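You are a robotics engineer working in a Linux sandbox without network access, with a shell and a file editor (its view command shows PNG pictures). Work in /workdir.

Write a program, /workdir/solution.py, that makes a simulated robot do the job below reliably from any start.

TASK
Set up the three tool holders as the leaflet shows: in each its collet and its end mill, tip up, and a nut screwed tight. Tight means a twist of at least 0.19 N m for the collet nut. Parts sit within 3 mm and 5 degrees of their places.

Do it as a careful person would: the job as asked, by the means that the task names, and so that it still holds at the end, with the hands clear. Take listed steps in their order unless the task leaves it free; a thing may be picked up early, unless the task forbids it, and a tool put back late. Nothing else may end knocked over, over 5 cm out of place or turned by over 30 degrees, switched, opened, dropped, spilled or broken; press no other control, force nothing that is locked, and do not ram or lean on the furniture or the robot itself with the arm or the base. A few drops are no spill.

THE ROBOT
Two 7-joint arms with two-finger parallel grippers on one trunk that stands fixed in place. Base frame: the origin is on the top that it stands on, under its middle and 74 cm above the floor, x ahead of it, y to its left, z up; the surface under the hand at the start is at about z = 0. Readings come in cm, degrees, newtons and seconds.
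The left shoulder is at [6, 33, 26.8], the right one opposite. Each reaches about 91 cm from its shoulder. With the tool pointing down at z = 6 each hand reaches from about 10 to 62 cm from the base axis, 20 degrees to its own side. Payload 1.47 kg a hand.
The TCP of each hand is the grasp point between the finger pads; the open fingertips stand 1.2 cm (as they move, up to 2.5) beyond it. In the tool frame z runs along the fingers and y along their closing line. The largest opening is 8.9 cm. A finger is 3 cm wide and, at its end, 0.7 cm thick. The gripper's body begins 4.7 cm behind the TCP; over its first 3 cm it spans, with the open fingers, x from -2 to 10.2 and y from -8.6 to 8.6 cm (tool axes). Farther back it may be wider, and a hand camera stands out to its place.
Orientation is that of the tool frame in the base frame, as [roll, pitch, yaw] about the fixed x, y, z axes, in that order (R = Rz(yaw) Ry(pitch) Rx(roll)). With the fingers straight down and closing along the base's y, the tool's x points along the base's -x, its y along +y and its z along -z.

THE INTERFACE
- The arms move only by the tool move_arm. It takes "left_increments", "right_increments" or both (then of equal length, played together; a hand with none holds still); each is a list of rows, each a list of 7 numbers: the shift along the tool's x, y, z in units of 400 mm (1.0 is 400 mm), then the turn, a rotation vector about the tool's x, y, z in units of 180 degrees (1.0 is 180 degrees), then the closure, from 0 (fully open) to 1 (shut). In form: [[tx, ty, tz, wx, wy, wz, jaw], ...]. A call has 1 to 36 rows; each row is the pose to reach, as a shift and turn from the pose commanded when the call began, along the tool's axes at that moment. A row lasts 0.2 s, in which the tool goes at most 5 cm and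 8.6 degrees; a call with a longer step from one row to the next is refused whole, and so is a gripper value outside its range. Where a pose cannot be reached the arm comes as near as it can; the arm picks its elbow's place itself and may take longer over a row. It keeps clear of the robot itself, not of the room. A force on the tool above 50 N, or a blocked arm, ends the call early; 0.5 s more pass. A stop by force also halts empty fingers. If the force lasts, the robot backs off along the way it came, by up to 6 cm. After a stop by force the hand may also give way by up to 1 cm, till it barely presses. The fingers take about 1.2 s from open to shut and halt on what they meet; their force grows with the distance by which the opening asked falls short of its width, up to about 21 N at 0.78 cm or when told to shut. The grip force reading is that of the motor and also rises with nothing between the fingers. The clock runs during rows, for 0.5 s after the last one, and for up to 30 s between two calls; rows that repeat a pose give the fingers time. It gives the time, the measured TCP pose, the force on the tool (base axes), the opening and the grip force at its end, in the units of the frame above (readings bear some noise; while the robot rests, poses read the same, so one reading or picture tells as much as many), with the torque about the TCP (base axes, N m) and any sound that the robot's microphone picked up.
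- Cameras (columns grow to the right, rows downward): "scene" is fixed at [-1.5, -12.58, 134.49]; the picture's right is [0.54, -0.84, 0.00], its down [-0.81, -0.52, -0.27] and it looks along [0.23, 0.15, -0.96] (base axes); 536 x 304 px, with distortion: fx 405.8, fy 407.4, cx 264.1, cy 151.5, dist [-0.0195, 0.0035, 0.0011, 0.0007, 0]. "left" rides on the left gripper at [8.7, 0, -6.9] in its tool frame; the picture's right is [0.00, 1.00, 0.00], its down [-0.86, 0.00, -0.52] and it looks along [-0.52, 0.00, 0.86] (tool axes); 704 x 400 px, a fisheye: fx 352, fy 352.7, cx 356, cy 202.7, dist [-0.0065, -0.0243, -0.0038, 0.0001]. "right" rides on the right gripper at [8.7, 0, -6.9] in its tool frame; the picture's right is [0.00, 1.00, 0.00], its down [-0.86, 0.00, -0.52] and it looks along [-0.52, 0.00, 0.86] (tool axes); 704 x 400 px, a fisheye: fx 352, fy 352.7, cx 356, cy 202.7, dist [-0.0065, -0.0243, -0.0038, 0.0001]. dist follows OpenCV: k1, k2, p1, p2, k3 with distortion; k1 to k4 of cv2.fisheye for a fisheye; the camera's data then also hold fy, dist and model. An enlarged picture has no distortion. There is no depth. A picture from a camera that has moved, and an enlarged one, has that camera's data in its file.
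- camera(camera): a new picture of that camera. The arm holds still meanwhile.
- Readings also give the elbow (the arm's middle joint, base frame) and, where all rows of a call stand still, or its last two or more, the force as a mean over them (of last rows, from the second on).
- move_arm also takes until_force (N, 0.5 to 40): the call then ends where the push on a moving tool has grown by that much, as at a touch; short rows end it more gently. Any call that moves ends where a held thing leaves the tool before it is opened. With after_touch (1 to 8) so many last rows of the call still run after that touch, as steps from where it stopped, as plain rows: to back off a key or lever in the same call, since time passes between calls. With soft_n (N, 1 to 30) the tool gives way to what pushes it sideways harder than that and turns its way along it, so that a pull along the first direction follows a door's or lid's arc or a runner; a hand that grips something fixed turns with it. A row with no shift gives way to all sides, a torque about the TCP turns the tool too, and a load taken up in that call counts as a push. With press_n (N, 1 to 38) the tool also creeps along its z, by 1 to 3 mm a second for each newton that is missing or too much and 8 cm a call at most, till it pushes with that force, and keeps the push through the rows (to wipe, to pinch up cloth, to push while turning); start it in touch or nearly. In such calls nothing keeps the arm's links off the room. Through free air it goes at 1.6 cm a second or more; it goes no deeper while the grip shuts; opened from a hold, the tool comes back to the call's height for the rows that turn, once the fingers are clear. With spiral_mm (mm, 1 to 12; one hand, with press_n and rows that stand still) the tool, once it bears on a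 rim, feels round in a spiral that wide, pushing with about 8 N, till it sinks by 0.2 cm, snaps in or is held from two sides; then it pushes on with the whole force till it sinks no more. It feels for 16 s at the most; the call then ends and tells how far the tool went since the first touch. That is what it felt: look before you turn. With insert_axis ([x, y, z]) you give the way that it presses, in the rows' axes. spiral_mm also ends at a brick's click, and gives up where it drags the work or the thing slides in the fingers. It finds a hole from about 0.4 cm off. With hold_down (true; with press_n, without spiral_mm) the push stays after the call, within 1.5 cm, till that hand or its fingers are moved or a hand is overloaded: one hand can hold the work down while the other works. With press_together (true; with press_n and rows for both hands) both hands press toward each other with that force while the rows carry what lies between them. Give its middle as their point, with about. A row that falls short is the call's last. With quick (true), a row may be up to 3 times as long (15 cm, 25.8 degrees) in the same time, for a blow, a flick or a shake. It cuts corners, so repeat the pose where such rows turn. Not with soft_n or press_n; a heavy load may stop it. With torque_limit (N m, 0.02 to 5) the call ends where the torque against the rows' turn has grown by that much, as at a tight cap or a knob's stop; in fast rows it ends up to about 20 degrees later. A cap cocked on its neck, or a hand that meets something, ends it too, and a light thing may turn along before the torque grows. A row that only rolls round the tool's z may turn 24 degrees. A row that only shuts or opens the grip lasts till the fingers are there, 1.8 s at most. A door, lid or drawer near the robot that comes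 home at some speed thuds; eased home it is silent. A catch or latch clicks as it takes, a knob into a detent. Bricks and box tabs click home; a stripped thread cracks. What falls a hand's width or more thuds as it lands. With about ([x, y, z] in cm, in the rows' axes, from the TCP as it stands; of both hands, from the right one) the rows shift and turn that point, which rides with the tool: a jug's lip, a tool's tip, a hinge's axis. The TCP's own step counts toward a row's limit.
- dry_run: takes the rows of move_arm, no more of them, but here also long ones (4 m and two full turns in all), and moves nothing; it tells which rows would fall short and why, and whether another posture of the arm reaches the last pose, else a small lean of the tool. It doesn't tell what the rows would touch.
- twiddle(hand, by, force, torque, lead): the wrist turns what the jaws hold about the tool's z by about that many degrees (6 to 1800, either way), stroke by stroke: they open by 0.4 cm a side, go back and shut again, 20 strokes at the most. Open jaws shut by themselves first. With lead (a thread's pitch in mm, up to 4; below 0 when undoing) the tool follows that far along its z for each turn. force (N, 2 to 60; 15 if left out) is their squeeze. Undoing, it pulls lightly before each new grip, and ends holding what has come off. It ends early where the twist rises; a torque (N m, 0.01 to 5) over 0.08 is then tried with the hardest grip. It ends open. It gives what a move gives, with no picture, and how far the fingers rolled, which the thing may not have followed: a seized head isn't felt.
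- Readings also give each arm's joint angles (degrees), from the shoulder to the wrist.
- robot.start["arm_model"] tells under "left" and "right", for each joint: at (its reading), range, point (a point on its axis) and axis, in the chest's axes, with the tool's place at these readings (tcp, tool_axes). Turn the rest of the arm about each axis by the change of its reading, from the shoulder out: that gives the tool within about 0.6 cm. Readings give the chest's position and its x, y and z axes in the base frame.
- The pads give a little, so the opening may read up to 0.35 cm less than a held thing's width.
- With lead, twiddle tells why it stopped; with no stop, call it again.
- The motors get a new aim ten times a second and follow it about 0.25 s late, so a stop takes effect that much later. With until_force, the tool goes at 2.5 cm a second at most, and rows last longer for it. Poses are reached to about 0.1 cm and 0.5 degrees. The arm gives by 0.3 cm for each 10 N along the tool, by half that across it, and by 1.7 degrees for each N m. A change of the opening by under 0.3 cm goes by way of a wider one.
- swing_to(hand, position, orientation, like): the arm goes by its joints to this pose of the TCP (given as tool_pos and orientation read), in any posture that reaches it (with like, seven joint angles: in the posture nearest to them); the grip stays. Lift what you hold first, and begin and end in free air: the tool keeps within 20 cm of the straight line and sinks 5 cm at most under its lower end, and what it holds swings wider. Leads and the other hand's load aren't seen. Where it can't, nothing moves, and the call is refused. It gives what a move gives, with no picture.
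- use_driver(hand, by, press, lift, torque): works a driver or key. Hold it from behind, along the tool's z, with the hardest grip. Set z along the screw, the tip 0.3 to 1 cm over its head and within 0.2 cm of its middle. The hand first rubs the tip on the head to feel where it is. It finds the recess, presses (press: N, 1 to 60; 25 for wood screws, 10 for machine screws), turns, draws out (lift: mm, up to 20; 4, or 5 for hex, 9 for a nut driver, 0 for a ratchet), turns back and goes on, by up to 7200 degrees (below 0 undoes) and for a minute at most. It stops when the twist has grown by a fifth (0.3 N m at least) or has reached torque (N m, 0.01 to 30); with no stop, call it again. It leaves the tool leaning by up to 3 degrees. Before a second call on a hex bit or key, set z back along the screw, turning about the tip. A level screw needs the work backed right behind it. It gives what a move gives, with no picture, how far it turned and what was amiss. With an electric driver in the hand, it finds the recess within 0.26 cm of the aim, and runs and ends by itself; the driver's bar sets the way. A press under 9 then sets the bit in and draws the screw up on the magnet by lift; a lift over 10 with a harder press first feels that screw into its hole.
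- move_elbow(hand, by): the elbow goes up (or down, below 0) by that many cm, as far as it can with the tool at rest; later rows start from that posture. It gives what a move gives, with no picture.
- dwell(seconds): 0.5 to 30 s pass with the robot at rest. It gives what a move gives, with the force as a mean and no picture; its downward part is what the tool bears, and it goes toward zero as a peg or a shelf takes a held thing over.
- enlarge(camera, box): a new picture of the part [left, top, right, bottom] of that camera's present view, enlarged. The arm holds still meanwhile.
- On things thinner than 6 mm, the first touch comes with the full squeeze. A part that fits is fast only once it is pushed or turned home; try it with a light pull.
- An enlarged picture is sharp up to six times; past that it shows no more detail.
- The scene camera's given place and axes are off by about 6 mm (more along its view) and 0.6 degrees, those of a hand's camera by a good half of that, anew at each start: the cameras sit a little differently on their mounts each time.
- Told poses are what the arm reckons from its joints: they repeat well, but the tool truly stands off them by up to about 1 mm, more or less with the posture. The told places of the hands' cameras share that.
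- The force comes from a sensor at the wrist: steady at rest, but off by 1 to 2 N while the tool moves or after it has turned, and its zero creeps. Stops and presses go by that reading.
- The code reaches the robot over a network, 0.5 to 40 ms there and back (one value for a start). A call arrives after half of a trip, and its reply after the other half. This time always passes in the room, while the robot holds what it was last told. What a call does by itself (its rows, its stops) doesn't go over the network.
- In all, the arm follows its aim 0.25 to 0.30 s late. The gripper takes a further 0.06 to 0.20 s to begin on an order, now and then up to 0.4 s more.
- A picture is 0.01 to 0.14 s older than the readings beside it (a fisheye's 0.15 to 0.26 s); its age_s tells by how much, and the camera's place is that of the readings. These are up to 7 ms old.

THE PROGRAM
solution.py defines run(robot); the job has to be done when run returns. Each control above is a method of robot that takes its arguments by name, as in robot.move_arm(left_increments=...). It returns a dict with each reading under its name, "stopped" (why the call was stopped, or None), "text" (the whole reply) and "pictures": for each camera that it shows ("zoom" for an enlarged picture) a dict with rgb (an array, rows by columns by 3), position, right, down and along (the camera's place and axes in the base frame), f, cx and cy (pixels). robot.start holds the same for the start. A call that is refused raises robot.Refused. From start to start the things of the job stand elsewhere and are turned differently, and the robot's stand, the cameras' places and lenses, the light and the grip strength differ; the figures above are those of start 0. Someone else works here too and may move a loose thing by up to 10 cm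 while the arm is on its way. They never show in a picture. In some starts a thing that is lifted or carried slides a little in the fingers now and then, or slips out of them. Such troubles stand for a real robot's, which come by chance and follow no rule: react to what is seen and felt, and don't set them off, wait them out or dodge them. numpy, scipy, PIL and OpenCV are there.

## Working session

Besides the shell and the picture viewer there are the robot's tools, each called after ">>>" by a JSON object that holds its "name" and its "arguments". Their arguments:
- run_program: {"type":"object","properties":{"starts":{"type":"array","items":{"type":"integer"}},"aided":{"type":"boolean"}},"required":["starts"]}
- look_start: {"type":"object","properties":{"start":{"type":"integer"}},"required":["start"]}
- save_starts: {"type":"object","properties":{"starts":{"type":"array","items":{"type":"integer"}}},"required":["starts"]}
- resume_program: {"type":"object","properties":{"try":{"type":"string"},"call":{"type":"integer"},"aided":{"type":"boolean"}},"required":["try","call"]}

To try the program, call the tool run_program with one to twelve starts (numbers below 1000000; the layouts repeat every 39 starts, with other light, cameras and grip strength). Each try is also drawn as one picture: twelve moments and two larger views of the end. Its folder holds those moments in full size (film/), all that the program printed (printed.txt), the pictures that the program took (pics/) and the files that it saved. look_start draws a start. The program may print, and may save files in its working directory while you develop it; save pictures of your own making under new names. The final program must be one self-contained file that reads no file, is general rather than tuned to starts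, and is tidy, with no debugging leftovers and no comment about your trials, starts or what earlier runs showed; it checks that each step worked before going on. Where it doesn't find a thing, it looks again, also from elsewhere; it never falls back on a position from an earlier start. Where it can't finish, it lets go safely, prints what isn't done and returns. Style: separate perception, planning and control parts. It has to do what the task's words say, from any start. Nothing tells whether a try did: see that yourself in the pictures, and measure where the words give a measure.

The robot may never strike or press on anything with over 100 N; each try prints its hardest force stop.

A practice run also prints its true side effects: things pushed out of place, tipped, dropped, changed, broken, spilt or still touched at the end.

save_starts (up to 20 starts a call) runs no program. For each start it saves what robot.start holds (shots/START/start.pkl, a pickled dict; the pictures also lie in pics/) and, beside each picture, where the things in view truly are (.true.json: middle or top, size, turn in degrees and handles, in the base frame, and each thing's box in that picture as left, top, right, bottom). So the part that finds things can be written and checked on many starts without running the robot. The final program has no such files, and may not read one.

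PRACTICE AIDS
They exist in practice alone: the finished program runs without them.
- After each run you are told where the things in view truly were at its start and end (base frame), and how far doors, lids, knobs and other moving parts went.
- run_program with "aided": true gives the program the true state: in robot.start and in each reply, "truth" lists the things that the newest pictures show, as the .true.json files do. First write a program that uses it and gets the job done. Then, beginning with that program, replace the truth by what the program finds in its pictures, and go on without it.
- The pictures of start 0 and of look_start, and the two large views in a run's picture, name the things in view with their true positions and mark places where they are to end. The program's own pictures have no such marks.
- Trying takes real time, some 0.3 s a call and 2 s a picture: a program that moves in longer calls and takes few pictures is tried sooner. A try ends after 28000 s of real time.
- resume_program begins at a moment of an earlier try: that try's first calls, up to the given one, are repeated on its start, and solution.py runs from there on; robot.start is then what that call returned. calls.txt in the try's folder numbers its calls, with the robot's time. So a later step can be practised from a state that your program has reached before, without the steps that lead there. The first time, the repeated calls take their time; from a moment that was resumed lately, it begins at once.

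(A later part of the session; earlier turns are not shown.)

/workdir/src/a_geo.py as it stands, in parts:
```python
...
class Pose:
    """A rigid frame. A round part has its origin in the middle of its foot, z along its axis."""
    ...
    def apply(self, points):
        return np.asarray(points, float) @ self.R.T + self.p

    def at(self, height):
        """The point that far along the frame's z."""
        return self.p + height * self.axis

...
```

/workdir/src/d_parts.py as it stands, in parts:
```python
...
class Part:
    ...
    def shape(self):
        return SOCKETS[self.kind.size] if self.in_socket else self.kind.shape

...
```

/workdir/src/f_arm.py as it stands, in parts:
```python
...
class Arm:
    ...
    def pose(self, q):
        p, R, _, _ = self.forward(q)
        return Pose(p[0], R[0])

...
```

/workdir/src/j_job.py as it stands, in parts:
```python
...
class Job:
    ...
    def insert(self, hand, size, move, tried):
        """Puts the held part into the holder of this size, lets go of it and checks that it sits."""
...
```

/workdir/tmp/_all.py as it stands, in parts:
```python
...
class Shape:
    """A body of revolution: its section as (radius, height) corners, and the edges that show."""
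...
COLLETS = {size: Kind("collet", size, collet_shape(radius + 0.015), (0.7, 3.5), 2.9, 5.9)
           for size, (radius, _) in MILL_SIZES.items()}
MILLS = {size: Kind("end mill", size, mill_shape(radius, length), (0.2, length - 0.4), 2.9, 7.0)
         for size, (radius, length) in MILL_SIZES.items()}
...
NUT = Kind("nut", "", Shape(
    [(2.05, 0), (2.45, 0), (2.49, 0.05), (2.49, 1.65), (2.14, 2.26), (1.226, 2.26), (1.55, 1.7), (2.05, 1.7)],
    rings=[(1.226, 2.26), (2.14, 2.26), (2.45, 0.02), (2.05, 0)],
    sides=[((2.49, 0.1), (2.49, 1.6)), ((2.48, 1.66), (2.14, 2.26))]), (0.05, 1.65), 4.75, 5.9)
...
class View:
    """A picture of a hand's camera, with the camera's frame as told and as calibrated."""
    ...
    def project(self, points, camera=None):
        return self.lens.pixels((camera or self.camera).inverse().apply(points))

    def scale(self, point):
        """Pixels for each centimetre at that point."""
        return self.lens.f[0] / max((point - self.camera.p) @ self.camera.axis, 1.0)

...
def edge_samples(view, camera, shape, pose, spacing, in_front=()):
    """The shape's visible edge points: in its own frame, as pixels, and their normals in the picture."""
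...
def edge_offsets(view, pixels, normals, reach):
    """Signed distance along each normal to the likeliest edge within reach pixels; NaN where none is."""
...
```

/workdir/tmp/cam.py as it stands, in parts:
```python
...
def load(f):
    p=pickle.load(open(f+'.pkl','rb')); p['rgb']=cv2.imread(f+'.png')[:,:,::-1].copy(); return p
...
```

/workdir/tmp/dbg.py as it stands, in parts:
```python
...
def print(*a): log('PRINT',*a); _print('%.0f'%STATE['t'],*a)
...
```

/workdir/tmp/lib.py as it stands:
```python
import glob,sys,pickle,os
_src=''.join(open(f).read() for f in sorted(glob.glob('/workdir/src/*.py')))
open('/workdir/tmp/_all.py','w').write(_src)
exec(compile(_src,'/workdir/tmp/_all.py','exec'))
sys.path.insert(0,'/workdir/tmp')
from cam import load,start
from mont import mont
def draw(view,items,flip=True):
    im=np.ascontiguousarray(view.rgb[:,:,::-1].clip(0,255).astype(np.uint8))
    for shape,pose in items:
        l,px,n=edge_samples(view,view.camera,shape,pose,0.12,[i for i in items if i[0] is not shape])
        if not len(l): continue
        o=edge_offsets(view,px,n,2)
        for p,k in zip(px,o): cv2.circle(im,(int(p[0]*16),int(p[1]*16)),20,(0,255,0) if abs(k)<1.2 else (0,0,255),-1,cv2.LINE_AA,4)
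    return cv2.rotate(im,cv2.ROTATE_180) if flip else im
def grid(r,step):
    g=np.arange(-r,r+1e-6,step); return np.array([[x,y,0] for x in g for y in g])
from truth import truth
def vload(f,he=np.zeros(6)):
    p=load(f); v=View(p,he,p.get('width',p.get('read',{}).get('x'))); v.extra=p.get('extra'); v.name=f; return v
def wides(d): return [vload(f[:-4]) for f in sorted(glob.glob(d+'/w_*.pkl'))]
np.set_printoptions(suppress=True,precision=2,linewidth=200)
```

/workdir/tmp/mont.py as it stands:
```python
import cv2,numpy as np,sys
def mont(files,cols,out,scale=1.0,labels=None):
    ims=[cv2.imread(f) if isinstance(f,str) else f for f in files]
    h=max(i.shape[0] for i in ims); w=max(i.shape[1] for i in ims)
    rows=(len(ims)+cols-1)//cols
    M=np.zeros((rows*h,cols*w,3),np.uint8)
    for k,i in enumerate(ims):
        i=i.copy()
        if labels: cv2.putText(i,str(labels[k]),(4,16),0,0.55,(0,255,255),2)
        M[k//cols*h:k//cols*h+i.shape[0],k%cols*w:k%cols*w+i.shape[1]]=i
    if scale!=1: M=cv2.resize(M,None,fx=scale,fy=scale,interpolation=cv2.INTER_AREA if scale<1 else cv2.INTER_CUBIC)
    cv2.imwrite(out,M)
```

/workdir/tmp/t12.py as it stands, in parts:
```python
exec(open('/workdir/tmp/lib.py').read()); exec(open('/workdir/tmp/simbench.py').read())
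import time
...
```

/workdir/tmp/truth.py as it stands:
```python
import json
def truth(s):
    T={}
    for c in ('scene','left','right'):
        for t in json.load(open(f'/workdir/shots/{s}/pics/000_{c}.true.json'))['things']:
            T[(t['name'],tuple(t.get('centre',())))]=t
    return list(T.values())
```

```bash
cd /workdir && tail -8 runs/012_start5/calls.txt | cut -c1-300; for s in 0 34 10; do echo "== $s"; grep -v "holder v\|locate_loose\|is_in_socket" runs/012_start$s/log.txt | cut -c1-200 | tail -n +2 | head -70 | grep -v "^ *File\|^    " ; done | cut -c1-190 | head -150
```

```text
310 515.3 s dwell
311 515.3 s enlarge
312 516.2 s move_arm
313 520.0 s move_arm
314 541.3 s twiddle
315 543.7 s move_arm
316 545.8 s swing_to
317 549.4 s swing_to
== 0
  49.1    calibrate v014 0.1s [-0.23  0.45 -0.1 ] [-0.1   0.21  0.17] deg [30.39 10.84  7.39]
  70.7    calibrate v017 0.1s [-0.21  0.31  0.01] [0.03 0.04 0.04] deg [24.98 -0.51  7.4 ]
  83.2    recognise v020 0.4s nut [19.47 26.41  1.33] t0.4 m0.90 | true collet nut d=[ 0.07 -0.09  0.23] t0 so0.93 spot[19.5 26.   2. ]
  83.2    recognise v021 0.4s nut [41.76 29.52  2.19] t2.7 m0.82 | true collet nut d=[-0.04 -0.08  0.19] t2 so0.96 spot[41.5  28.75  2.  ]
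  83.2    recognise v022 0.5s small collet [48.   22.31  2.07] t0.1 m0.70 | true small collet d=[-0.    0.01 -0.03] t0 so0.50 spot[49. 23.  2.]
  87.8    recognise v024 0.5s nut [45.93 41.73  1.27] t0.4 m0.86 | true collet nut d=[-0.07 -0.07  0.17] t0 so0.80 spot[45.25 40.75  2.  ]
  87.8    recognise v025 0.4s medium collet [34.4  42.8   2.11] t0.1 m0.75 | true medium collet d=[-0.   -0.    0.01] t0 so0.55 spot[34.75 43.5   2.  ]
  87.8    recognise v026 0.5s large collet [18.71 38.4   2.13] t0.1 m0.71 | true large collet d=[0.01 0.   0.03] t0 so0.57 spot[18.25 39.    2.  ]
 100.2 fit small collet small
 100.2    plan v032 0.3s left small collet [48.   22.31  2.07] t0.1 m0.70 | true small collet d=[-0.    0.01 -0.03] t0  gt-0 fr2.2 o4.6 c0.1+0.7+0.7 q[ 14.  -5.   0. 127.  -0.  58.  -2.] q[ 
 119.9 insert left w3.00
 122.7    locate_held v036 0.1s [ 0.02 -0.    4.64] ax[-0. -0. -1.] m0.75 change [ 0.02 -0.   -0.03] | true small collet d=[ 0.01 -0.01  0.08] t0
 125.0    locate_held v038 0.1s [0.02 0.   4.63] ax[-0. -0. -1.] m0.72 change [ 0.  0. -0.] | true small collet d=[-0.   -0.02  0.08] t0
 128.6 let_go foot [25.09 -0.51 11.41] F[ 0.3 -0.9 -1.4]
 131.7    locate_fitted v040 0.0s small collet [-0.    0.01  2.92] t0.3 m0.84 | true small collet d=[-0.03  0.   -0.01] t0
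 131.7 fit medium collet medium
 131.7    plan v040 0.2s left medium collet [34.4  42.8   2.11] t0.1 m0.75 | true medium collet d=[-0.   -0.    0.01] t0  gt-0 fr2.2 o4.6 c0.1+0.9+0.7 q[-19. -33.   0. 150.  -0.  63.  62.] q
 147.7 insert left w2.90
 151.0    locate_held v044 0.1s [ 0.04 -0.01  4.57] ax[ 0.  0. -1.] m0.82 change [ 0.04 -0.01 -0.1 ] | true medium collet d=[-0.01  0.03 -0.01] t0
 153.8    locate_held v046 0.1s [ 0.04 -0.01  4.56] ax[ 0.  0. -1.] m0.77 change [ 0. -0. -0.] | true medium collet d=[ 0.01 -0.04  0.  ] t0
 157.5 let_go foot [30.41 10.86 11.48] F[-0.1 -0.1 -1.4]
 160.8    locate_fitted v048 0.0s medium collet [-0.01  0.01  2.9 ] t0.4 m0.73 | true medium collet d=[ 0.    0.04 -0.07] t0
 160.8 fit large collet large
 160.8    plan v048 1.1s left large collet [18.71 38.4   2.13] t0.1 m0.71 | true large collet d=[0.01 0.   0.03] t0  gt30 fr2.2 o4.6 c1.8+0.9+0.8 q[-24. -40.  -0. 152.   0.  98.   1.] q[ 30.
 177.2 insert left w2.97
 180.9    locate_held v052 0.1s [ 2.39 -0.01  4.54] ax[-0.5   0.   -0.87] m0.67 change [-0.07 -0.01  0.02] | true large collet d=[ 0.03 -0.05  0.03] t0
 184.5    locate_held v054 0.1s [ 2.39 -0.01  4.53] ax[-0.5   0.   -0.87] m0.66 change [ 0.01 -0.   -0.01] | true large collet d=[ 0.11 -0.01 -0.02] t0
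 188.1 let_go foot [41.34  4.62 11.38] F[ 0.2  0.5 -1.2]
 191.4    locate_fitted v056 0.1s large collet [-0.   -0.    2.91] t0.4 m0.74 | true large collet d=[-0.01  0.01 -0.04] t0
 191.4 fit small end mill small
 191.4    plan v056 0.3s right small end mill [ 26.85 -16.45   4.55] t0.0 m0.77 | true small end mill d=[-0.05  0.05 -0.05] t0  gt-0 fr4.7 o2.4 c0.0+1.0+0.7 q[ 38. -42.  -0. 151.  -0.  71.  
 213.5 insert right w0.76
 216.0    locate_held v060 0.1s [-0.12 -0.02  7.31] ax[-0. -0. -1.] m0.75 change [-0.12 -0.02  0.13] | true small end mill d=[-0.15 -0.06 -0.13] t0
 218.2    locate_held v062 0.1s [-0.28 -0.01  7.45] ax[ 0.  0. -1.] m0.83 change [-0.16  0.    0.14] | true small end mill d=[-0.18 -0.19 -0.24] t0
 223.6 let_go foot [24.94 -0.51 10.02] F[ 0.3 -3.   1. ]
 226.9    locate_fitted v064 0.0s small end mill [ 0.  -0.   2.5] t0.0 m0.45 | true small end mill d=[-0.13 -0.01 -0.45] t0
 226.9 fit medium end mill medium
 226.9    plan v064 0.3s right medium end mill [ 33.76 -19.39   4.95] t0.0 m0.75 | true medium end mill d=[-0.14  0.11 -0.05] t0  gt-0 fr4.7 o2.8 c0.0+0.8+0.7 q[ 26. -33.  -0. 140.   0.  73.
 242.6 insert right w1.19
 246.0    locate_held v068 0.1s [-0.13  0.01  7.21] ax[-0.01 -0.   -1.  ] m0.68 change [-0.13  0.01  0.02] | true medium end mill d=[-0.15 -0.03 -0.05] t0
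 250.4    locate_held v070 0.1s [-0.11  0.    7.18] ax[-0.01 -0.01 -1.  ] m0.76 change [ 0.02 -0.   -0.04] | true medium end mill d=[-0.15 -0.08  0.03] t0
 253.3     move_arm right [30.47, 10.95, 21.4] F [0.3, 0.0, -0.7] w 1.19 stopped in row 7 (right hand): the force on the tool changed by as much as was asked; the commanded pose now l []
 254.9    locate_held v072 0.1s [-0.24 -0.02  7.29] ax[-0.  0. -1.] m0.75 change [-0.13 -0.02  0.11] | true medium end mill d=[-0.21 -0.18 -0.07] t2
 257.8     move_arm right [30.49, 11.11, 21.54] F [0.0, -0.4, -0.2] w 1.19 stopped in row 7 (right hand): the force on the tool changed by as much as was asked; the commanded pose now l []
 257.8 feel_in 
 263.1     move_arm right [30.39, 10.87, 17.47] F [-0.3, -0.5, 0.5] w 1.19 stopped in row 3 (right hand): it sank and bears again, or is held from two sides; the commanded pose is now t ['th
 263.1 let_go foot [30.27 10.75 10.18] F[-0.3 -0.5  0.5]
 266.2    locate_fitted v074 0.0s medium end mill [ 0.  -0.   2.5] t0.0 m0.28 | true medium end mill d=[-0.17  0.03 -0.47] t0
 266.2 PRINT medium end mill: it is not seen in the holder
 266.2 recover right w2.81
 267.2    recognise v076 0.3s medium end mill [28.57  8.25 11.45] t4.7 m0.66 | true medium collet d=[-1.83 -2.55 -0.95] t0 so0.35 spot[27.09  5.44  8.4 ]
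 267.2    plan v076 0.9s left medium end mill [28.57  8.25 11.45] t4.7 m0.66 | true medium collet d=[-1.83 -2.55 -0.95] t0  gt30 fr4.7 o2.8 c2.2+2.0+0.8 q[ 64. -15.   2. 126. -22.  86. -60.]
 276.9 PRINT medium end mill: it lies otherwise than planned for
 276.9 recover left w2.81
 278.1 PRINT Giving up: no way is found to take the medium end mill to its holder
 285.5 PRINT Not done: the nut is not in the small holder; the medium end mill is not in the medium holder; the nut is not in the medium holder; the large end mill is not in the large holder
 285.5 end
== 34
  49.5    calibrate v014 0.1s [ 0.04 -0.29 -0.85] [-0.13  0.13  0.08] deg [36.37  4.56  7.38]
  71.0    calibrate v017 0.1s [ 0.03  0.19 -0.12] [-0.18 -0.3  -0.19] deg [30.33 -6.49  7.39]
  80.5    recognise v019 0.3s nut [25.85 15.77  2.19] t2.5 m0.86 | true collet nut d=[-0.05 -0.13  0.19] t3 so0.81 spot[26.75 15.75  2.  ]
  83.7    recognise v021 0.9s nut [41.43 30.04  1.74] t14.4 m0.72 | true collet nut d=[-0.07 -0.06  0.04] t14 so0.96 spot[41.5  29.75  2.  ]
  83.7    recognise v022 0.4s nut [47.27 19.55  1.26] t0.5 m0.87 | true collet nut d=[-0.13 -0.05  0.16] t0 so0.94 spot[46.75 19.25  2.  ]
  83.7    recognise v023 3.5s medium collet [28.24 32.72  1.38] t90.0 m0.67 | true medium collet d=[-0.06  0.02 -0.12] t90 so0.88 spot[28.25 32.5   2.  ]
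  83.7    recognise v024 0.5s small collet [17.55 26.3   2.04] t0.2 m0.71 | true small collet d=[-0.05  0.   -0.06] t0 so0.53 spot[17.   27.25  2.  ]
  92.7    recognise v026 3.6s large collet [34.01 33.41  1.45] t90.1 m0.56 | true large collet d=[ 0.01 -0.09 -0.05] t90 so1.00 spot[34.   33.25  2.  ]
 108.9    recognise v034 3.9s medium end mill [ 51.08 -32.75   3.78] t32.5 m0.53 | true large end mill d=[10.18 -0.25 -1.62] t0 so0.71 spot[ 51.75 -34.     2.  ]
 108.9 fit small collet small
 108.9    plan v034 1.3s left small collet [17.55 26.3   2.04] t0.2 m0.71 | true small collet d=[-0.05  0.   -0.06] t0  gt30 fr2.2 o4.6 c1.8+1.0+1.0 q[ 30. -41.  -0. 155.   0.  96.  -0.] q[3
 133.0 insert left w2.96
 136.3    locate_held v038 0.1s [2.49 0.   4.47] ax[-0.51 -0.   -0.86] m0.68 change [ 0.04  0.   -0.04] | true small collet d=[-0.    0.05 -0.04] t0
 138.8    locate_held v040 0.1s [2.5  0.   4.47] ax[-0.51 -0.   -0.86] m0.66 change [ 0.01  0.   -0.  ] | true small collet d=[-0.03  0.02  0.03] t0
 142.4 let_go foot [ 41.76 -11.54  11.35] F[ 0.8 -0.6 -2. ]
 145.8    locate_fitted v042 0.0s small collet [-0.   -0.01  2.9 ] t0.6 m0.79 | true small collet d=[-0.02  0.06 -0.06] t0
 145.8 fit medium collet medium
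 145.8    plan v042 2.7s left medium collet [28.24 32.72  1.38] t90.0 m0.67 | true medium collet d=[-0.06  0.02 -0.12] t90 ->[27.5 41.5  0. ] t0 gt45 fr1.0 o4.6 c2.7+2.2+0.9 q[ -34.  -27.   
 166.7 set_down left w2.88
 171.5    locate_held v046 0.1s [ 1.44 -0.    3.93] ax[-0.7  -0.   -0.71] m0.74 change [-0.07 -0.   -0.05] | true medium collet d=[ 0.02  0.09 -0.03] t0
 174.2    locate_held v047 0.1s [ 1.44 -0.01  3.93] ax[-0.71 -0.   -0.71] m0.72 change [ 0. -0. -0.] | true medium collet d=[0.04 0.01 0.  ] t0
 178.2     move_arm left [29.02, 42.3, 3.79] F [0.0, 0.4, 0.4] w 2.88 stopped in row 12 (left hand): the force on the tool changed by as much as was asked; the commanded pose now l []
 178.2 let_go foot [27.51 41.43 -0.01] F[0.  0.4 0.4]
 181.2    plan v047 0.2s left medium collet [27.51 41.43  2.04] t0.2 m0.42 | true medium collet d=[ 0.01  0.03 -0.06] t0  gt-0 fr2.2 o4.6 c0.1+1.4+0.7 q[-21. -51.   0. 160.   0.  71.  -9.] q
 196.4 insert left w3.00
 200.6    locate_held v051 0.1s [-0.02 -0.01  4.65] ax[ 0. -0. -1.] m0.73 change [-0.02 -0.01 -0.02] | true medium collet d=[ 0.03  0.03 -0.05] t0
 204.2    locate_held v053 0.1s [-0.01 -0.    4.64] ax[ 0. -0. -1.] m0.72 change [ 0.01  0.   -0.01] | true medium collet d=[-0.04 -0.02  0.05] t0
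 207.8 let_go foot [30.35 -6.4  11.39] F[ 0.3  0.1 -1.6]
 211.1    locate_fitted v055 0.0s medium collet [-0.    0.01  2.9 ] t0.2 m0.78 | true medium collet d=[-0.05  0.08 -0.07] t0
 211.1 fit large collet large
 211.1    plan v055 1.9s left large collet [34.01 33.41  1.45] t90.1 m0.56 | true large collet d=[ 0.01 -0.09 -0.05] t90 ->[30.5 37.   0. ] t0 gt45 fr1.0 o4.6 c2.7+1.7+0.9 q[ -29.  -17.   -5
 229.5 set_down left w2.88
 234.1    locate_held v059 0.1s [1.58 0.02 4.03] ax[-0.71 -0.01 -0.7 ] m0.63 change [0.07 0.02 0.05] | true large collet d=[ 0.    0.02 -0.03] t1
 236.8    locate_held v060 0.1s [1.58 0.02 4.02] ax[-0.71 -0.01 -0.7 ] m0.67 change [ 0.    0.01 -0.  ] | true large collet d=[-0.03  0.03 -0.  ] t0
 240.8     move_arm left [32.31, 36.95, 3.93] F [-0.1, -0.6, 0.2] w 2.88 stopped in row 12 (left hand): the force on the tool changed by as much as was asked; the commanded pose now l []
 240.8 let_go foot [30.54 36.95 -0.01] F[-0.1 -0.6  0.2]
 243.9    plan v060 0.2s left large collet [30.54 36.96  2.04] t0.3 m0.42 | true large collet d=[-0.06  0.06 -0.06] t0  gt-0 fr2.2 o4.6 c0.1+1.1+0.6 q[ -9. -46.  -0. 157.   0.  69.   2.] q[ 
 259.0 insert left w3.00
 262.7    locate_held v064 0.1s [ 0.01 -0.01  4.71] ax[-0. -0. -1.] m0.71 change [ 0.01 -0.01  0.04] | true large collet d=[-0.02  0.01 -0.03] t0
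 266.2    locate_held v066 0.1s [ 0.02 -0.01  4.71] ax[-0. -0. -1.] m0.71 change [ 0.01 -0.    0.  ] | true large collet d=[-0.02  0.08  0.01] t0
 269.9 let_go foot [36.37  4.54 11.29] F[ 0.1  0.1 -1.2]
 273.0    locate_fitted v068 0.0s large collet [-0.01 -0.    2.9 ] t0.4 m0.74 | true large collet d=[-0.03 -0.03 -0.08] t0
 273.0 fit small end mill small
 273.0    plan v068 0.2s right small end mill [ 26.93 -26.56   4.55] t0.0 m0.78 | true small end mill d=[ 0.03 -0.06 -0.05] t0  gt-0 fr4.7 o2.4 c0.0+1.5+0.6 q[ 17. -55.  -0. 157.  -0.  78.  
 293.5 insert right w0.80
 296.4    locate_held v072 0.1s [-0.07 -0.    7.04] ax[ 0. -0. -1.] m0.80 change [-0.07 -0.   -0.14] | true small end mill d=[-0.03 -0.    0.07] t0
 298.7    locate_held v074 0.1s [-0.06 -0.    7.26] ax[-0. -0. -1.] m0.70 change [ 0.   -0.    0.22] | true small end mill d=[-0.08 -0.07 -0.15] t0
 304.4     move_arm right [41.9, -11.56, 17.39] F [0.3, -0.2, 0.9] w 0.8 stopped in row 19 (right hand): the force on the tool changed by as much as was asked; the commanded pose now  []
 304.4 let_go foot [ 41.85 -11.58  10.13] F[ 0.3 -0.2  0.9]
 307.7    locate_fitted v076 0.0s small end mill [-0.01  0.01  2.45] t0.3 m0.32 | true small end mill d=[-0.07 -0.06 -0.51] t0
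 307.7 PRINT small end mill: it is not seen in the holder
 307.7 recover right w2.36
 333.7    recognise v087 2.4s large end mill [ 50.19 -34.42   4.27] t33.3 m0.56 | true large end mill d=[ 9.29 -1.92 -1.13] t0 so0.55 spot[ 50.75 -36.75   2.  ]
 333.7    recognise v088 2.1s large end mill [ 40.39 -31.97   5.33] t16.2 m0.61 | true large end mill d=[-0.51  0.53 -0.07] t0 so0.25 spot[ 43.25 -34.75   2.  ]
 333.7    plan v088 7.1s right small end mill [ 26.85 -26.55   4.55] t0.0 m0.65 | true medium end mill d=[-7.05  2.95 -0.45] t0  gt-0 fr4.7 o2.4 c0.0+1.5+0.6 q[ 17. -55.  -0. 157.   0.  78. 
 343.5 PRINT small end mill: the small end mill is not where it was
 343.5 recover right w2.36
 360.0    recognise v096 2.2s small end mill [ 5.06 38.19  2.86] t36.3 m0.77 | true collet nut d=[-20.84  22.29   0.86] t3 so0.43 spot[ 4.75 38.    2.  ]
 360.0 PRINT Giving up: no way is found to take the small end mill to its holder
 360.0 PRINT Not done: the small end mill is not in the small holder; the nut is not in the small holder; the medium end mill is not in the medium holder; the nut is not in the medium holder
 360.0 end
== 10
  48.4    calibrate v014 0.1s [ 0.23 -0.21  0.31] [0.04 0.03 0.05] deg [28.51  8.38  7.41]
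  67.0    calibrate v017 0.1s [ 0.02  0.21 -0.04] [-0.03 -0.37 -0.23] deg [21.21 -1.81  7.4 ]
  75.8    recognise v020 0.4s nut [18.63 27.86  1.38] t0.3 m0.90 | true collet nut d=[ 0.13 -0.04  0.28] t0 so1.00 spot[19.  27.5  2. ]
  75.8    recognise v021 0.4s nut [47.41 17.92  1.35] t0.5 m0.87 | true collet nut d=[-0.09 -0.08  0.25] t0 so1.00 spot[47.  17.5  2. ]
  75.8    recognise v022 0.4s medium collet [27.63 28.43  3.03] t5.6 m0.78 | true medium collet d=[0.03 0.03 0.03] t6 so1.00 spot[27.75 29.25  2.  ]
  80.2    recognise v024 0.5s nut [21.31 42.54  1.36] t0.3 m0.90 | true collet nut d=[ 0.11 -0.06  0.26] t0 so1.00 spot[21.5 42.   2. ]
  80.2    recognise v025 0.5s large collet [47.41 27.27  2.05] t0.1 m0.72 | true large collet d=[ 0.01 -0.03 -0.05] t0 so0.73 spot[48.  27.5  2. ]
  80.2    recognise v026 0.5s small collet [18.74 34.46  2.1 ] t0.1 m0.73 | true small collet d=[0.04 0.06 0.  ] t0 so0.59 spot[18.25 35.    2.  ]
  92.2 fit small collet small
  92.2    plan v032 1.3s left small collet [18.74 34.46  2.1 ] t0.1 m0.73 | true small collet d=[0.04 0.06 0.  ] t0  gt30 fr2.2 o4.6 c1.8+1.2+0.8 q[-14. -43.  -1. 156.   4.  97.   8.] q[ 59.
 112.7 insert left w3.00
 115.9    locate_held v036 0.1s [2.46 0.01 4.52] ax[-0.5   0.   -0.87] m0.69 change [0.01 0.01 0.  ] | true small collet d=[ 0.07 -0.04 -0.03] t0
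 118.2    locate_held v038 0.1s [2.46 0.01 4.52] ax[-0.5   0.   -0.87] m0.65 change [ 0. -0. -0.] | true small collet d=[0.06 0.02 0.  ] t0
 121.7 let_go foot [21.27 -1.84 11.36] F[ 0.2  0.5 -2.1]
 124.8    locate_fitted v040 0.0s small collet [-0.01  0.    2.91] t0.2 m0.74 | true small collet d=[ 0.07  0.04 -0.05] t0
 124.8 fit medium collet medium
 124.8    plan v040 0.6s left medium collet [27.63 28.43  3.03] t5.6 m0.78 | true medium collet d=[0.03 0.03 0.03] t6  gt-0 fr2.2 o4.6 c0.2+1.5+0.7 q[  6. -52.  -1. 160.   5.  74.  75.] q[ 4
 140.1 insert left w2.88
 143.3    locate_held v044 0.1s [-0.04  0.03  4.67] ax[-0. -0. -1.] m0.80 change [-0.04  0.03  0.01] | true medium collet d=[ 0.07 -0.01  0.05] t0
 146.0    locate_held v046 0.1s [-0.03  0.03  4.67] ax[-0. -0. -1.] m0.78 change [ 0.01 -0.   -0.  ] | true medium collet d=[ 0.   -0.03 -0.02] t0
 149.5 let_go foot [28.51  8.37 11.37] F[-0.1  0.  -1.7]
 152.8    locate_fitted v048 0.1s medium collet [-0.01  0.01  2.89] t0.4 m0.82 | true medium collet d=[-0.01  0.02 -0.05] t0
 152.8 fit large collet large
 152.8    plan v048 0.2s left large collet [47.41 27.27  2.05] t0.1 m0.72 | true large collet d=[ 0.01 -0.03 -0.05] t0  gt-0 fr2.2 o4.6 c0.1+0.8+0.6 q[  8.  -9.   0. 129.   0.  59.   1.] q[ 
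 169.3 insert left w2.96
 172.7    locate_held v052 0.1s [-0.02  0.01  4.64] ax[ 0.01  0.   -1.  ] m0.72 change [-0.02  0.01 -0.02] | true large collet d=[ 0.06 -0.03  0.08] t0
 176.1    locate_held v054 0.1s [-0.02  0.01  4.64] ax[ 0.01  0.   -1.  ] m0.75 change [ 0.  0. -0.] | true large collet d=[ 0.06 -0.    0.04] t0
 179.7 let_go foot [38.12  0.34 11.41] F[-0.2  0.1 -1.2]
 182.9    locate_fitted v056 0.1s large collet [-0.   0.   2.9] t0.4 m0.78 | true large collet d=[ 0.05 -0.02 -0.04] t0
```

```bash
cd /workdir && python -c "
import sys; sys.path.insert(0,'tmp')
from mont import mont
import cv2
d='runs/012_start5/'
n=['v059','v060','v062','v064','v067','v070','v072','v075','v078','v082','v092','v094']
mont([cv2.rotate(cv2.imread(d+k+'.jpg'),cv2.ROTATE_180) for k in n],4,'tmp/a.png',0.62,n)"
```

```text
(no output)
```

View /workdir/tmp/a.png

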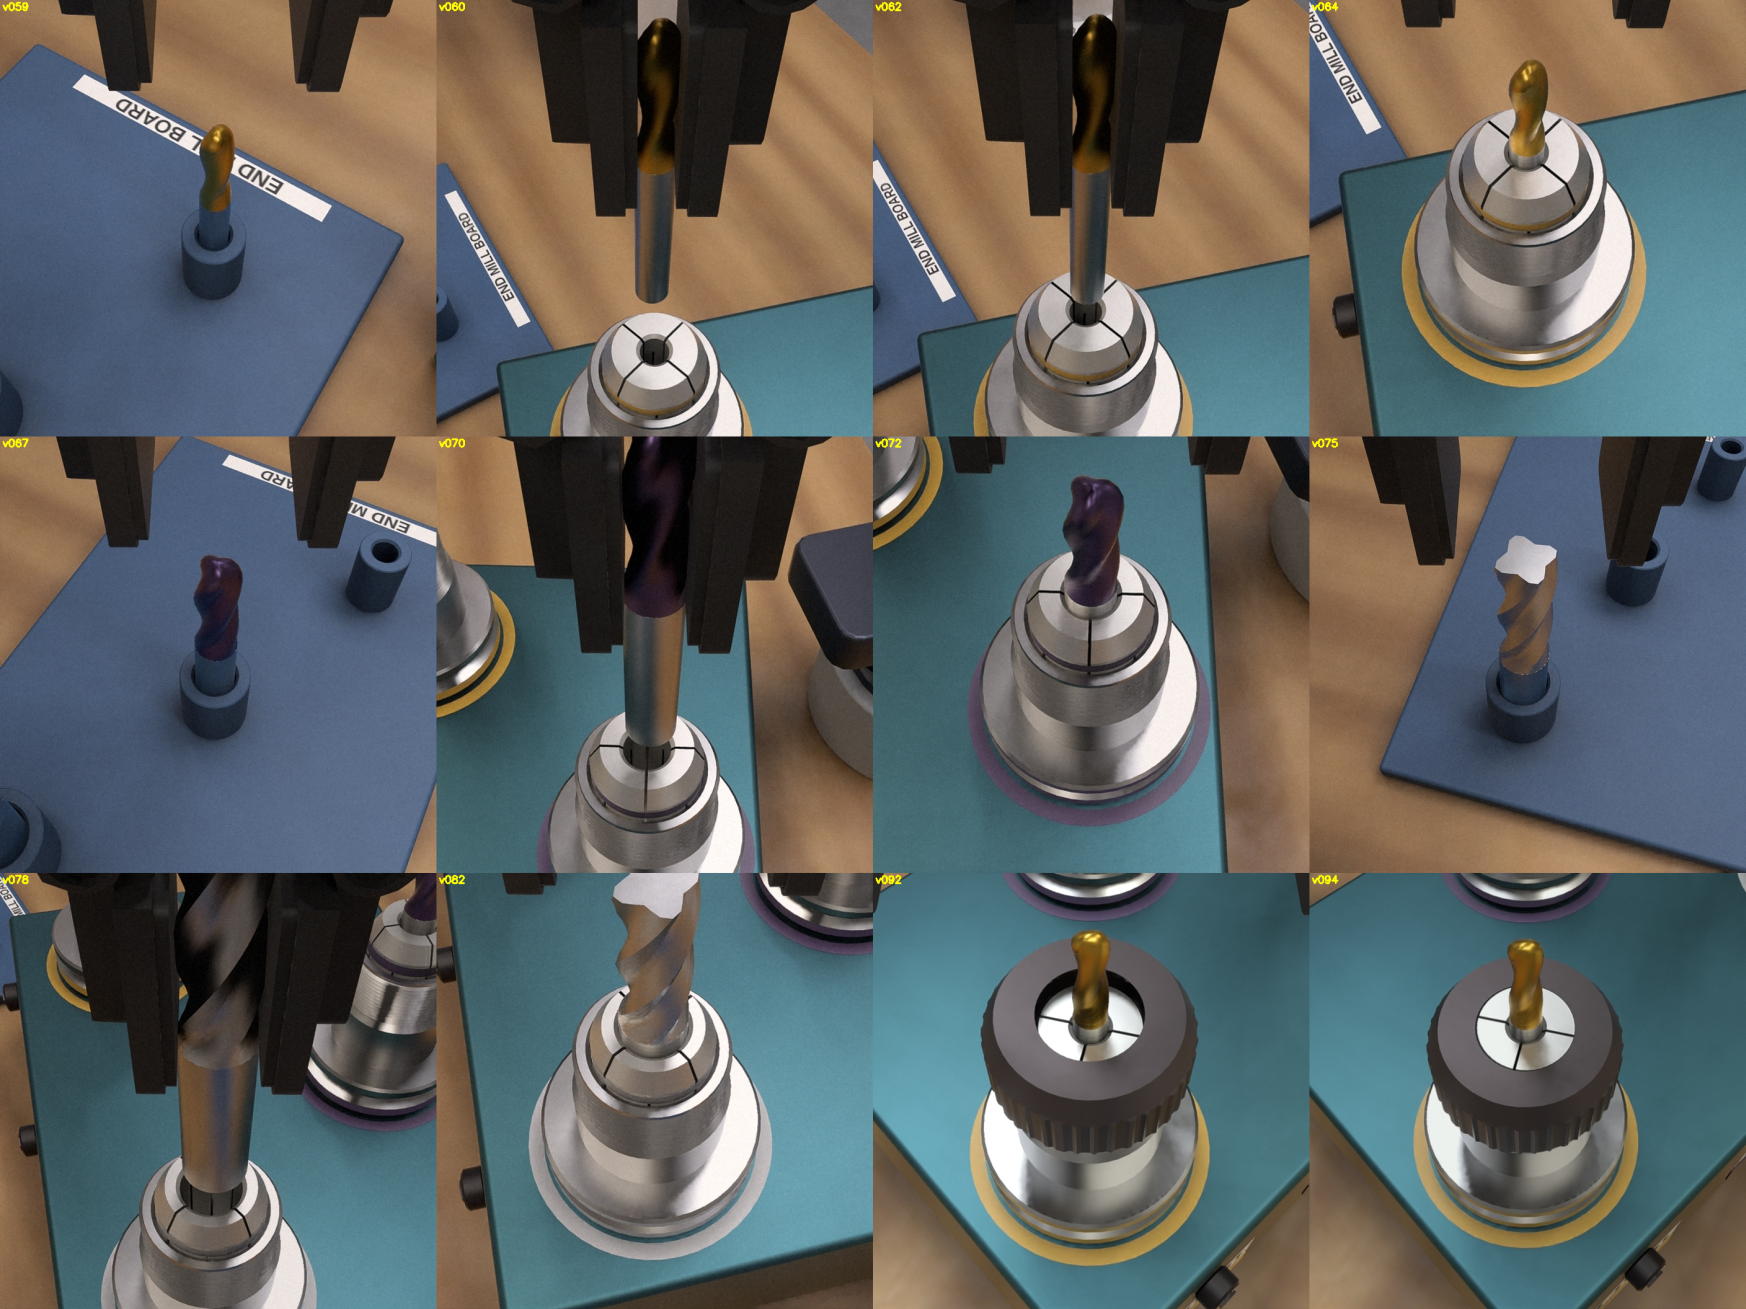

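```bash
cd /workdir && cat > solution.py <<'EOF'
def run(robot):
    s=robot.start
    print({k:v for k,v in s.items() if k.startswith('left')})
    for k in range(2):
        r=robot.twiddle(hand='left',by=360,lead=1.5,torque=0.3)
        print([l for l in r['text'].split('\n') if not l.startswith(('right','chest'))])
EOF
```

```text
(no output)
```

>>> {"name": "resume_program", "arguments": {"try": "runs/012_start5", "call": 313}}

```text
start 5: the program ran to its end; ended at 571 s after 2 calls; force stops 0; side effects: none; picture: runs/013_start5/film.png
truly, at the start (base frame, cm): setting block middle [20.9, 5.2, 6.7], turned 73.0 degrees; small collet middle [43.9, 28.2, 2.9], turned 113.0 degrees; small end mill middle [26.9, -16.5, 4.6], turned -90.0 degrees; medium collet middle [31.6, 42.1, 2.1], turned -131.0 degrees; medium end mill middle [33.9, -19.5, 5.0], turned -90.0 degrees; large collet middle [42.4, 22.4, 2.9], turned 165.0 degrees; large end mill middle [40.9, -22.5, 5.4], turned -90.0 degrees; collet nut middle [44.9, 14.3, 1.1], turned -44.0 degrees; collet nut middle [43.8, 4.4, 1.1], turned 173.0 degrees; collet nut middle [44.1, 41.8, 1.1], turned 17.0 degrees; leaflet middle [66.4, 2.8, 13.3], turned -89.0 degrees; end mill board middle [33.5, -19.5, 1.7], turned -90.0 degrees; collet board middle [33.5, 30.5, 0.9], turned -90.0 degrees; blue t-shirt middle [61.9, -34.3, 4.4], its own corners (two of the hem, then the upper outer ends) [[61.8, -22.0, 0.2], [62.6, -36.2, 0.1], [52.3, -24.1, 0.1], [67.6, -27.1, 0.1]], the middle of its top edge [58.5, -47.9, 0.5], 13% lying open
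truly, at the end (base frame, cm): setting block middle [20.9, 5.2, 6.7], turned 73.0 degrees; small collet middle [22.0, -4.0, 12.4], turned 17.0 degrees; small end mill middle [22.0, -4.0, 14.1], turned -63.0 degrees; medium collet middle [15.6, 6.8, 12.4], turned 73.0 degrees; medium end mill middle [15.7, 6.8, 14.5], turned -43.0 degrees; large collet middle [26.9, 12.3, 12.4], turned -169.0 degrees; large end mill middle [26.9, 12.3, 14.9], turned -45.0 degrees; collet nut middle [15.6, 6.8, 13.6], turned -98.0 degrees; collet nut middle [22.0, -4.0, 13.3], turned 153.0 degrees; collet nut middle [44.1, 41.8, 1.1], turned 17.0 degrees; collet board middle [33.5, 30.5, 0.9], turned -90.0 degrees; end mill board middle [33.5, -19.5, 1.7], turned -90.0 degrees; blue t-shirt middle [61.9, -34.3, 4.4], its own corners (two of the hem, then the upper outer ends) [[61.8, -22.0, 0.2], [62.6, -36.2, 0.1], [52.3, -24.1, 0.1], [67.6, -27.1, 0.1]], the middle of its top edge [58.5, -47.9, 0.5], 13% lying open
{'left_tool_pos': [15.67, 6.9, 15.77], 'left_orientation': [-179.7, 0.0, -74.9], 'left_force': [0.4, -0.4, 0.2], 'left_moment': [0.04, 0.05, 0.0], 'left_gripper_width': 7.44, 'left_finger_force': 0.1, 'left_joint angles': [67.5, -34.4, 2.5, 159.7, 1.3, 54.6, -6.2], 'left_elbow': [1.11, 44.19, 53.89], "left joints allow a turn about the tool's z of": [230.0, -240.0]}
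['time_s: 541.3', 'left_tool_pos: [15.61, 6.83, 15.65]', 'left_orientation: [179.9, 0.0, 104.9]', 'left_force: [0.7, -0.2, 0.1]', 'left_mean force: [0.63, -0.29, 0.12]', 'left_moment: [0.04, 0.08, -0.01]', 'left_gripper_width: 7.44', 'left_finger_force: 0.0', 'left_joint angles: [107.4, -41.8, -37.0, 158.5, -27.6, 60.1, -162.4]', 'left_elbow: [13.89, 47.7, 51.51]', 'fingers rolled: 360.0', 'strokes: 3']
['time_s: 571.4', 'left_tool_pos: [15.62, 6.85, 15.54]', 'left_orientation: [-179.9, 0.2, 104.5]', 'left_force: [0.8, -0.2, 0.0]', 'left_mean force: [0.76, -0.25, 0.06]', 'left_moment: [0.04, 0.1, -0.01]', 'left_gripper_width: 7.44', 'left_finger_force: 0.0', 'left_joint angles: [99.8, -38.9, -30.0, 159.3, -21.8, 57.3, -167.8]', 'left_elbow: [11.09, 47.2, 52.5]', 'fingers rolled: 360.0', 'strokes: 3']
```

```bash
cd /workdir && cat >> tmp/lib.py <<'EOF'
KINDS={k.name:k for k in [NUT,*COLLETS.values(),*MILLS.values()]}
def jload(f):
    p=pickle.load(open(f+'.pkl','rb')); p['rgb']=cv2.imread(f+'.jpg')[:,:,::-1].copy()
    v=View(p,p['he'],p['width']); v.name=f; v.truth=p['truth']; v.kind=KINDS.get(p['kind']); v.held=p['held'] and Pose(*p['held']); v.q=p['q']; return v
def crop(im,v,pt,half,out=430):
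    u=np.array(im.shape[1::-1])-1-v.project(pt); M=np.array([[out/2/half,0,out/2-u[0]*out/2/half],[0,out/2/half,out/2-u[1]*out/2/half]])
    return cv2.warpAffine(im,M,(out,out),flags=cv2.INTER_CUBIC)
EOF
cat > tmp/t13.py <<'EOF'
exec(open('/workdir/tmp/lib.py').read())
ims=[]
for f in ('012_start5/v060','012_start5/v068','012_start5/v076','012_start0/v060','012_start0/v068','012_start34/v072'):
    v=jload('runs/'+f); pose=v.tool*v.held; k=v.kind
    im=cv2.rotate(np.ascontiguousarray(v.rgb[:,:,::-1].astype(np.uint8)),cv2.ROTATE_180)
    d=draw(v,[(k.shape,pose)])
    ims+=[crop(d,v,pose.at(.3),80),crop(d,v,pose.at(4.3),90)]
    r=k.shape.radius
    for nm,sh in (('foot',Shape(k.shape.section,[(r,0)],[])),('flute',Shape(k.shape.section,[(r,4.7)],[])),('side',Shape(k.shape.section,[],[((r,.3),(r,4.5))]))):
        l,px,n=edge_samples(v,v.camera,sh,pose,0.08); o=edge_offsets(v,px,n,8)
        if nm=='side':
            c=v.project(pose.apply(l*[0,0,1])); s=np.sign(((px-c)*n).sum(1)); print('   side r err',np.nanmedian(o*s)/v.scale(pose.at(2)))
        else:
            up=v.project(pose.apply(l+[0,0,.1]))-px; sl=(up*n).sum(1)*10; m=np.abs(sl)>.7*np.abs(sl).max(); print(f,k.name,nm,'dz %.3f'%np.nanmedian(o[m]/sl[m]),end='')
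mont(ims,4,'tmp/a.png',1)
EOF
python tmp/t13.py
```

```text
012_start5/v060 small end mill foot dz 0.054012_start5/v060 small end mill flute dz -0.093   side r err -0.0015566060667390582
012_start5/v068 medium end mill foot dz 0.154012_start5/v068 medium end mill flute dz -0.060   side r err -0.002666028131110469
012_start5/v076 large end mill foot dz 0.079012_start5/v076 large end mill flute dz -0.088   side r err 0.009722770361734023
012_start0/v060 small end mill foot dz -0.034012_start0/v060 small end mill flute dz 0.014   side r err -0.019676851568655934
012_start0/v068 medium end mill foot dz 0.224012_start0/v068 medium end mill flute dz -0.016   side r err -0.003635737237160863
012_start34/v072 small end mill foot dz -0.105012_start34/v072 small end mill flute dz 0.019   side r err -0.0006618262488563847
```

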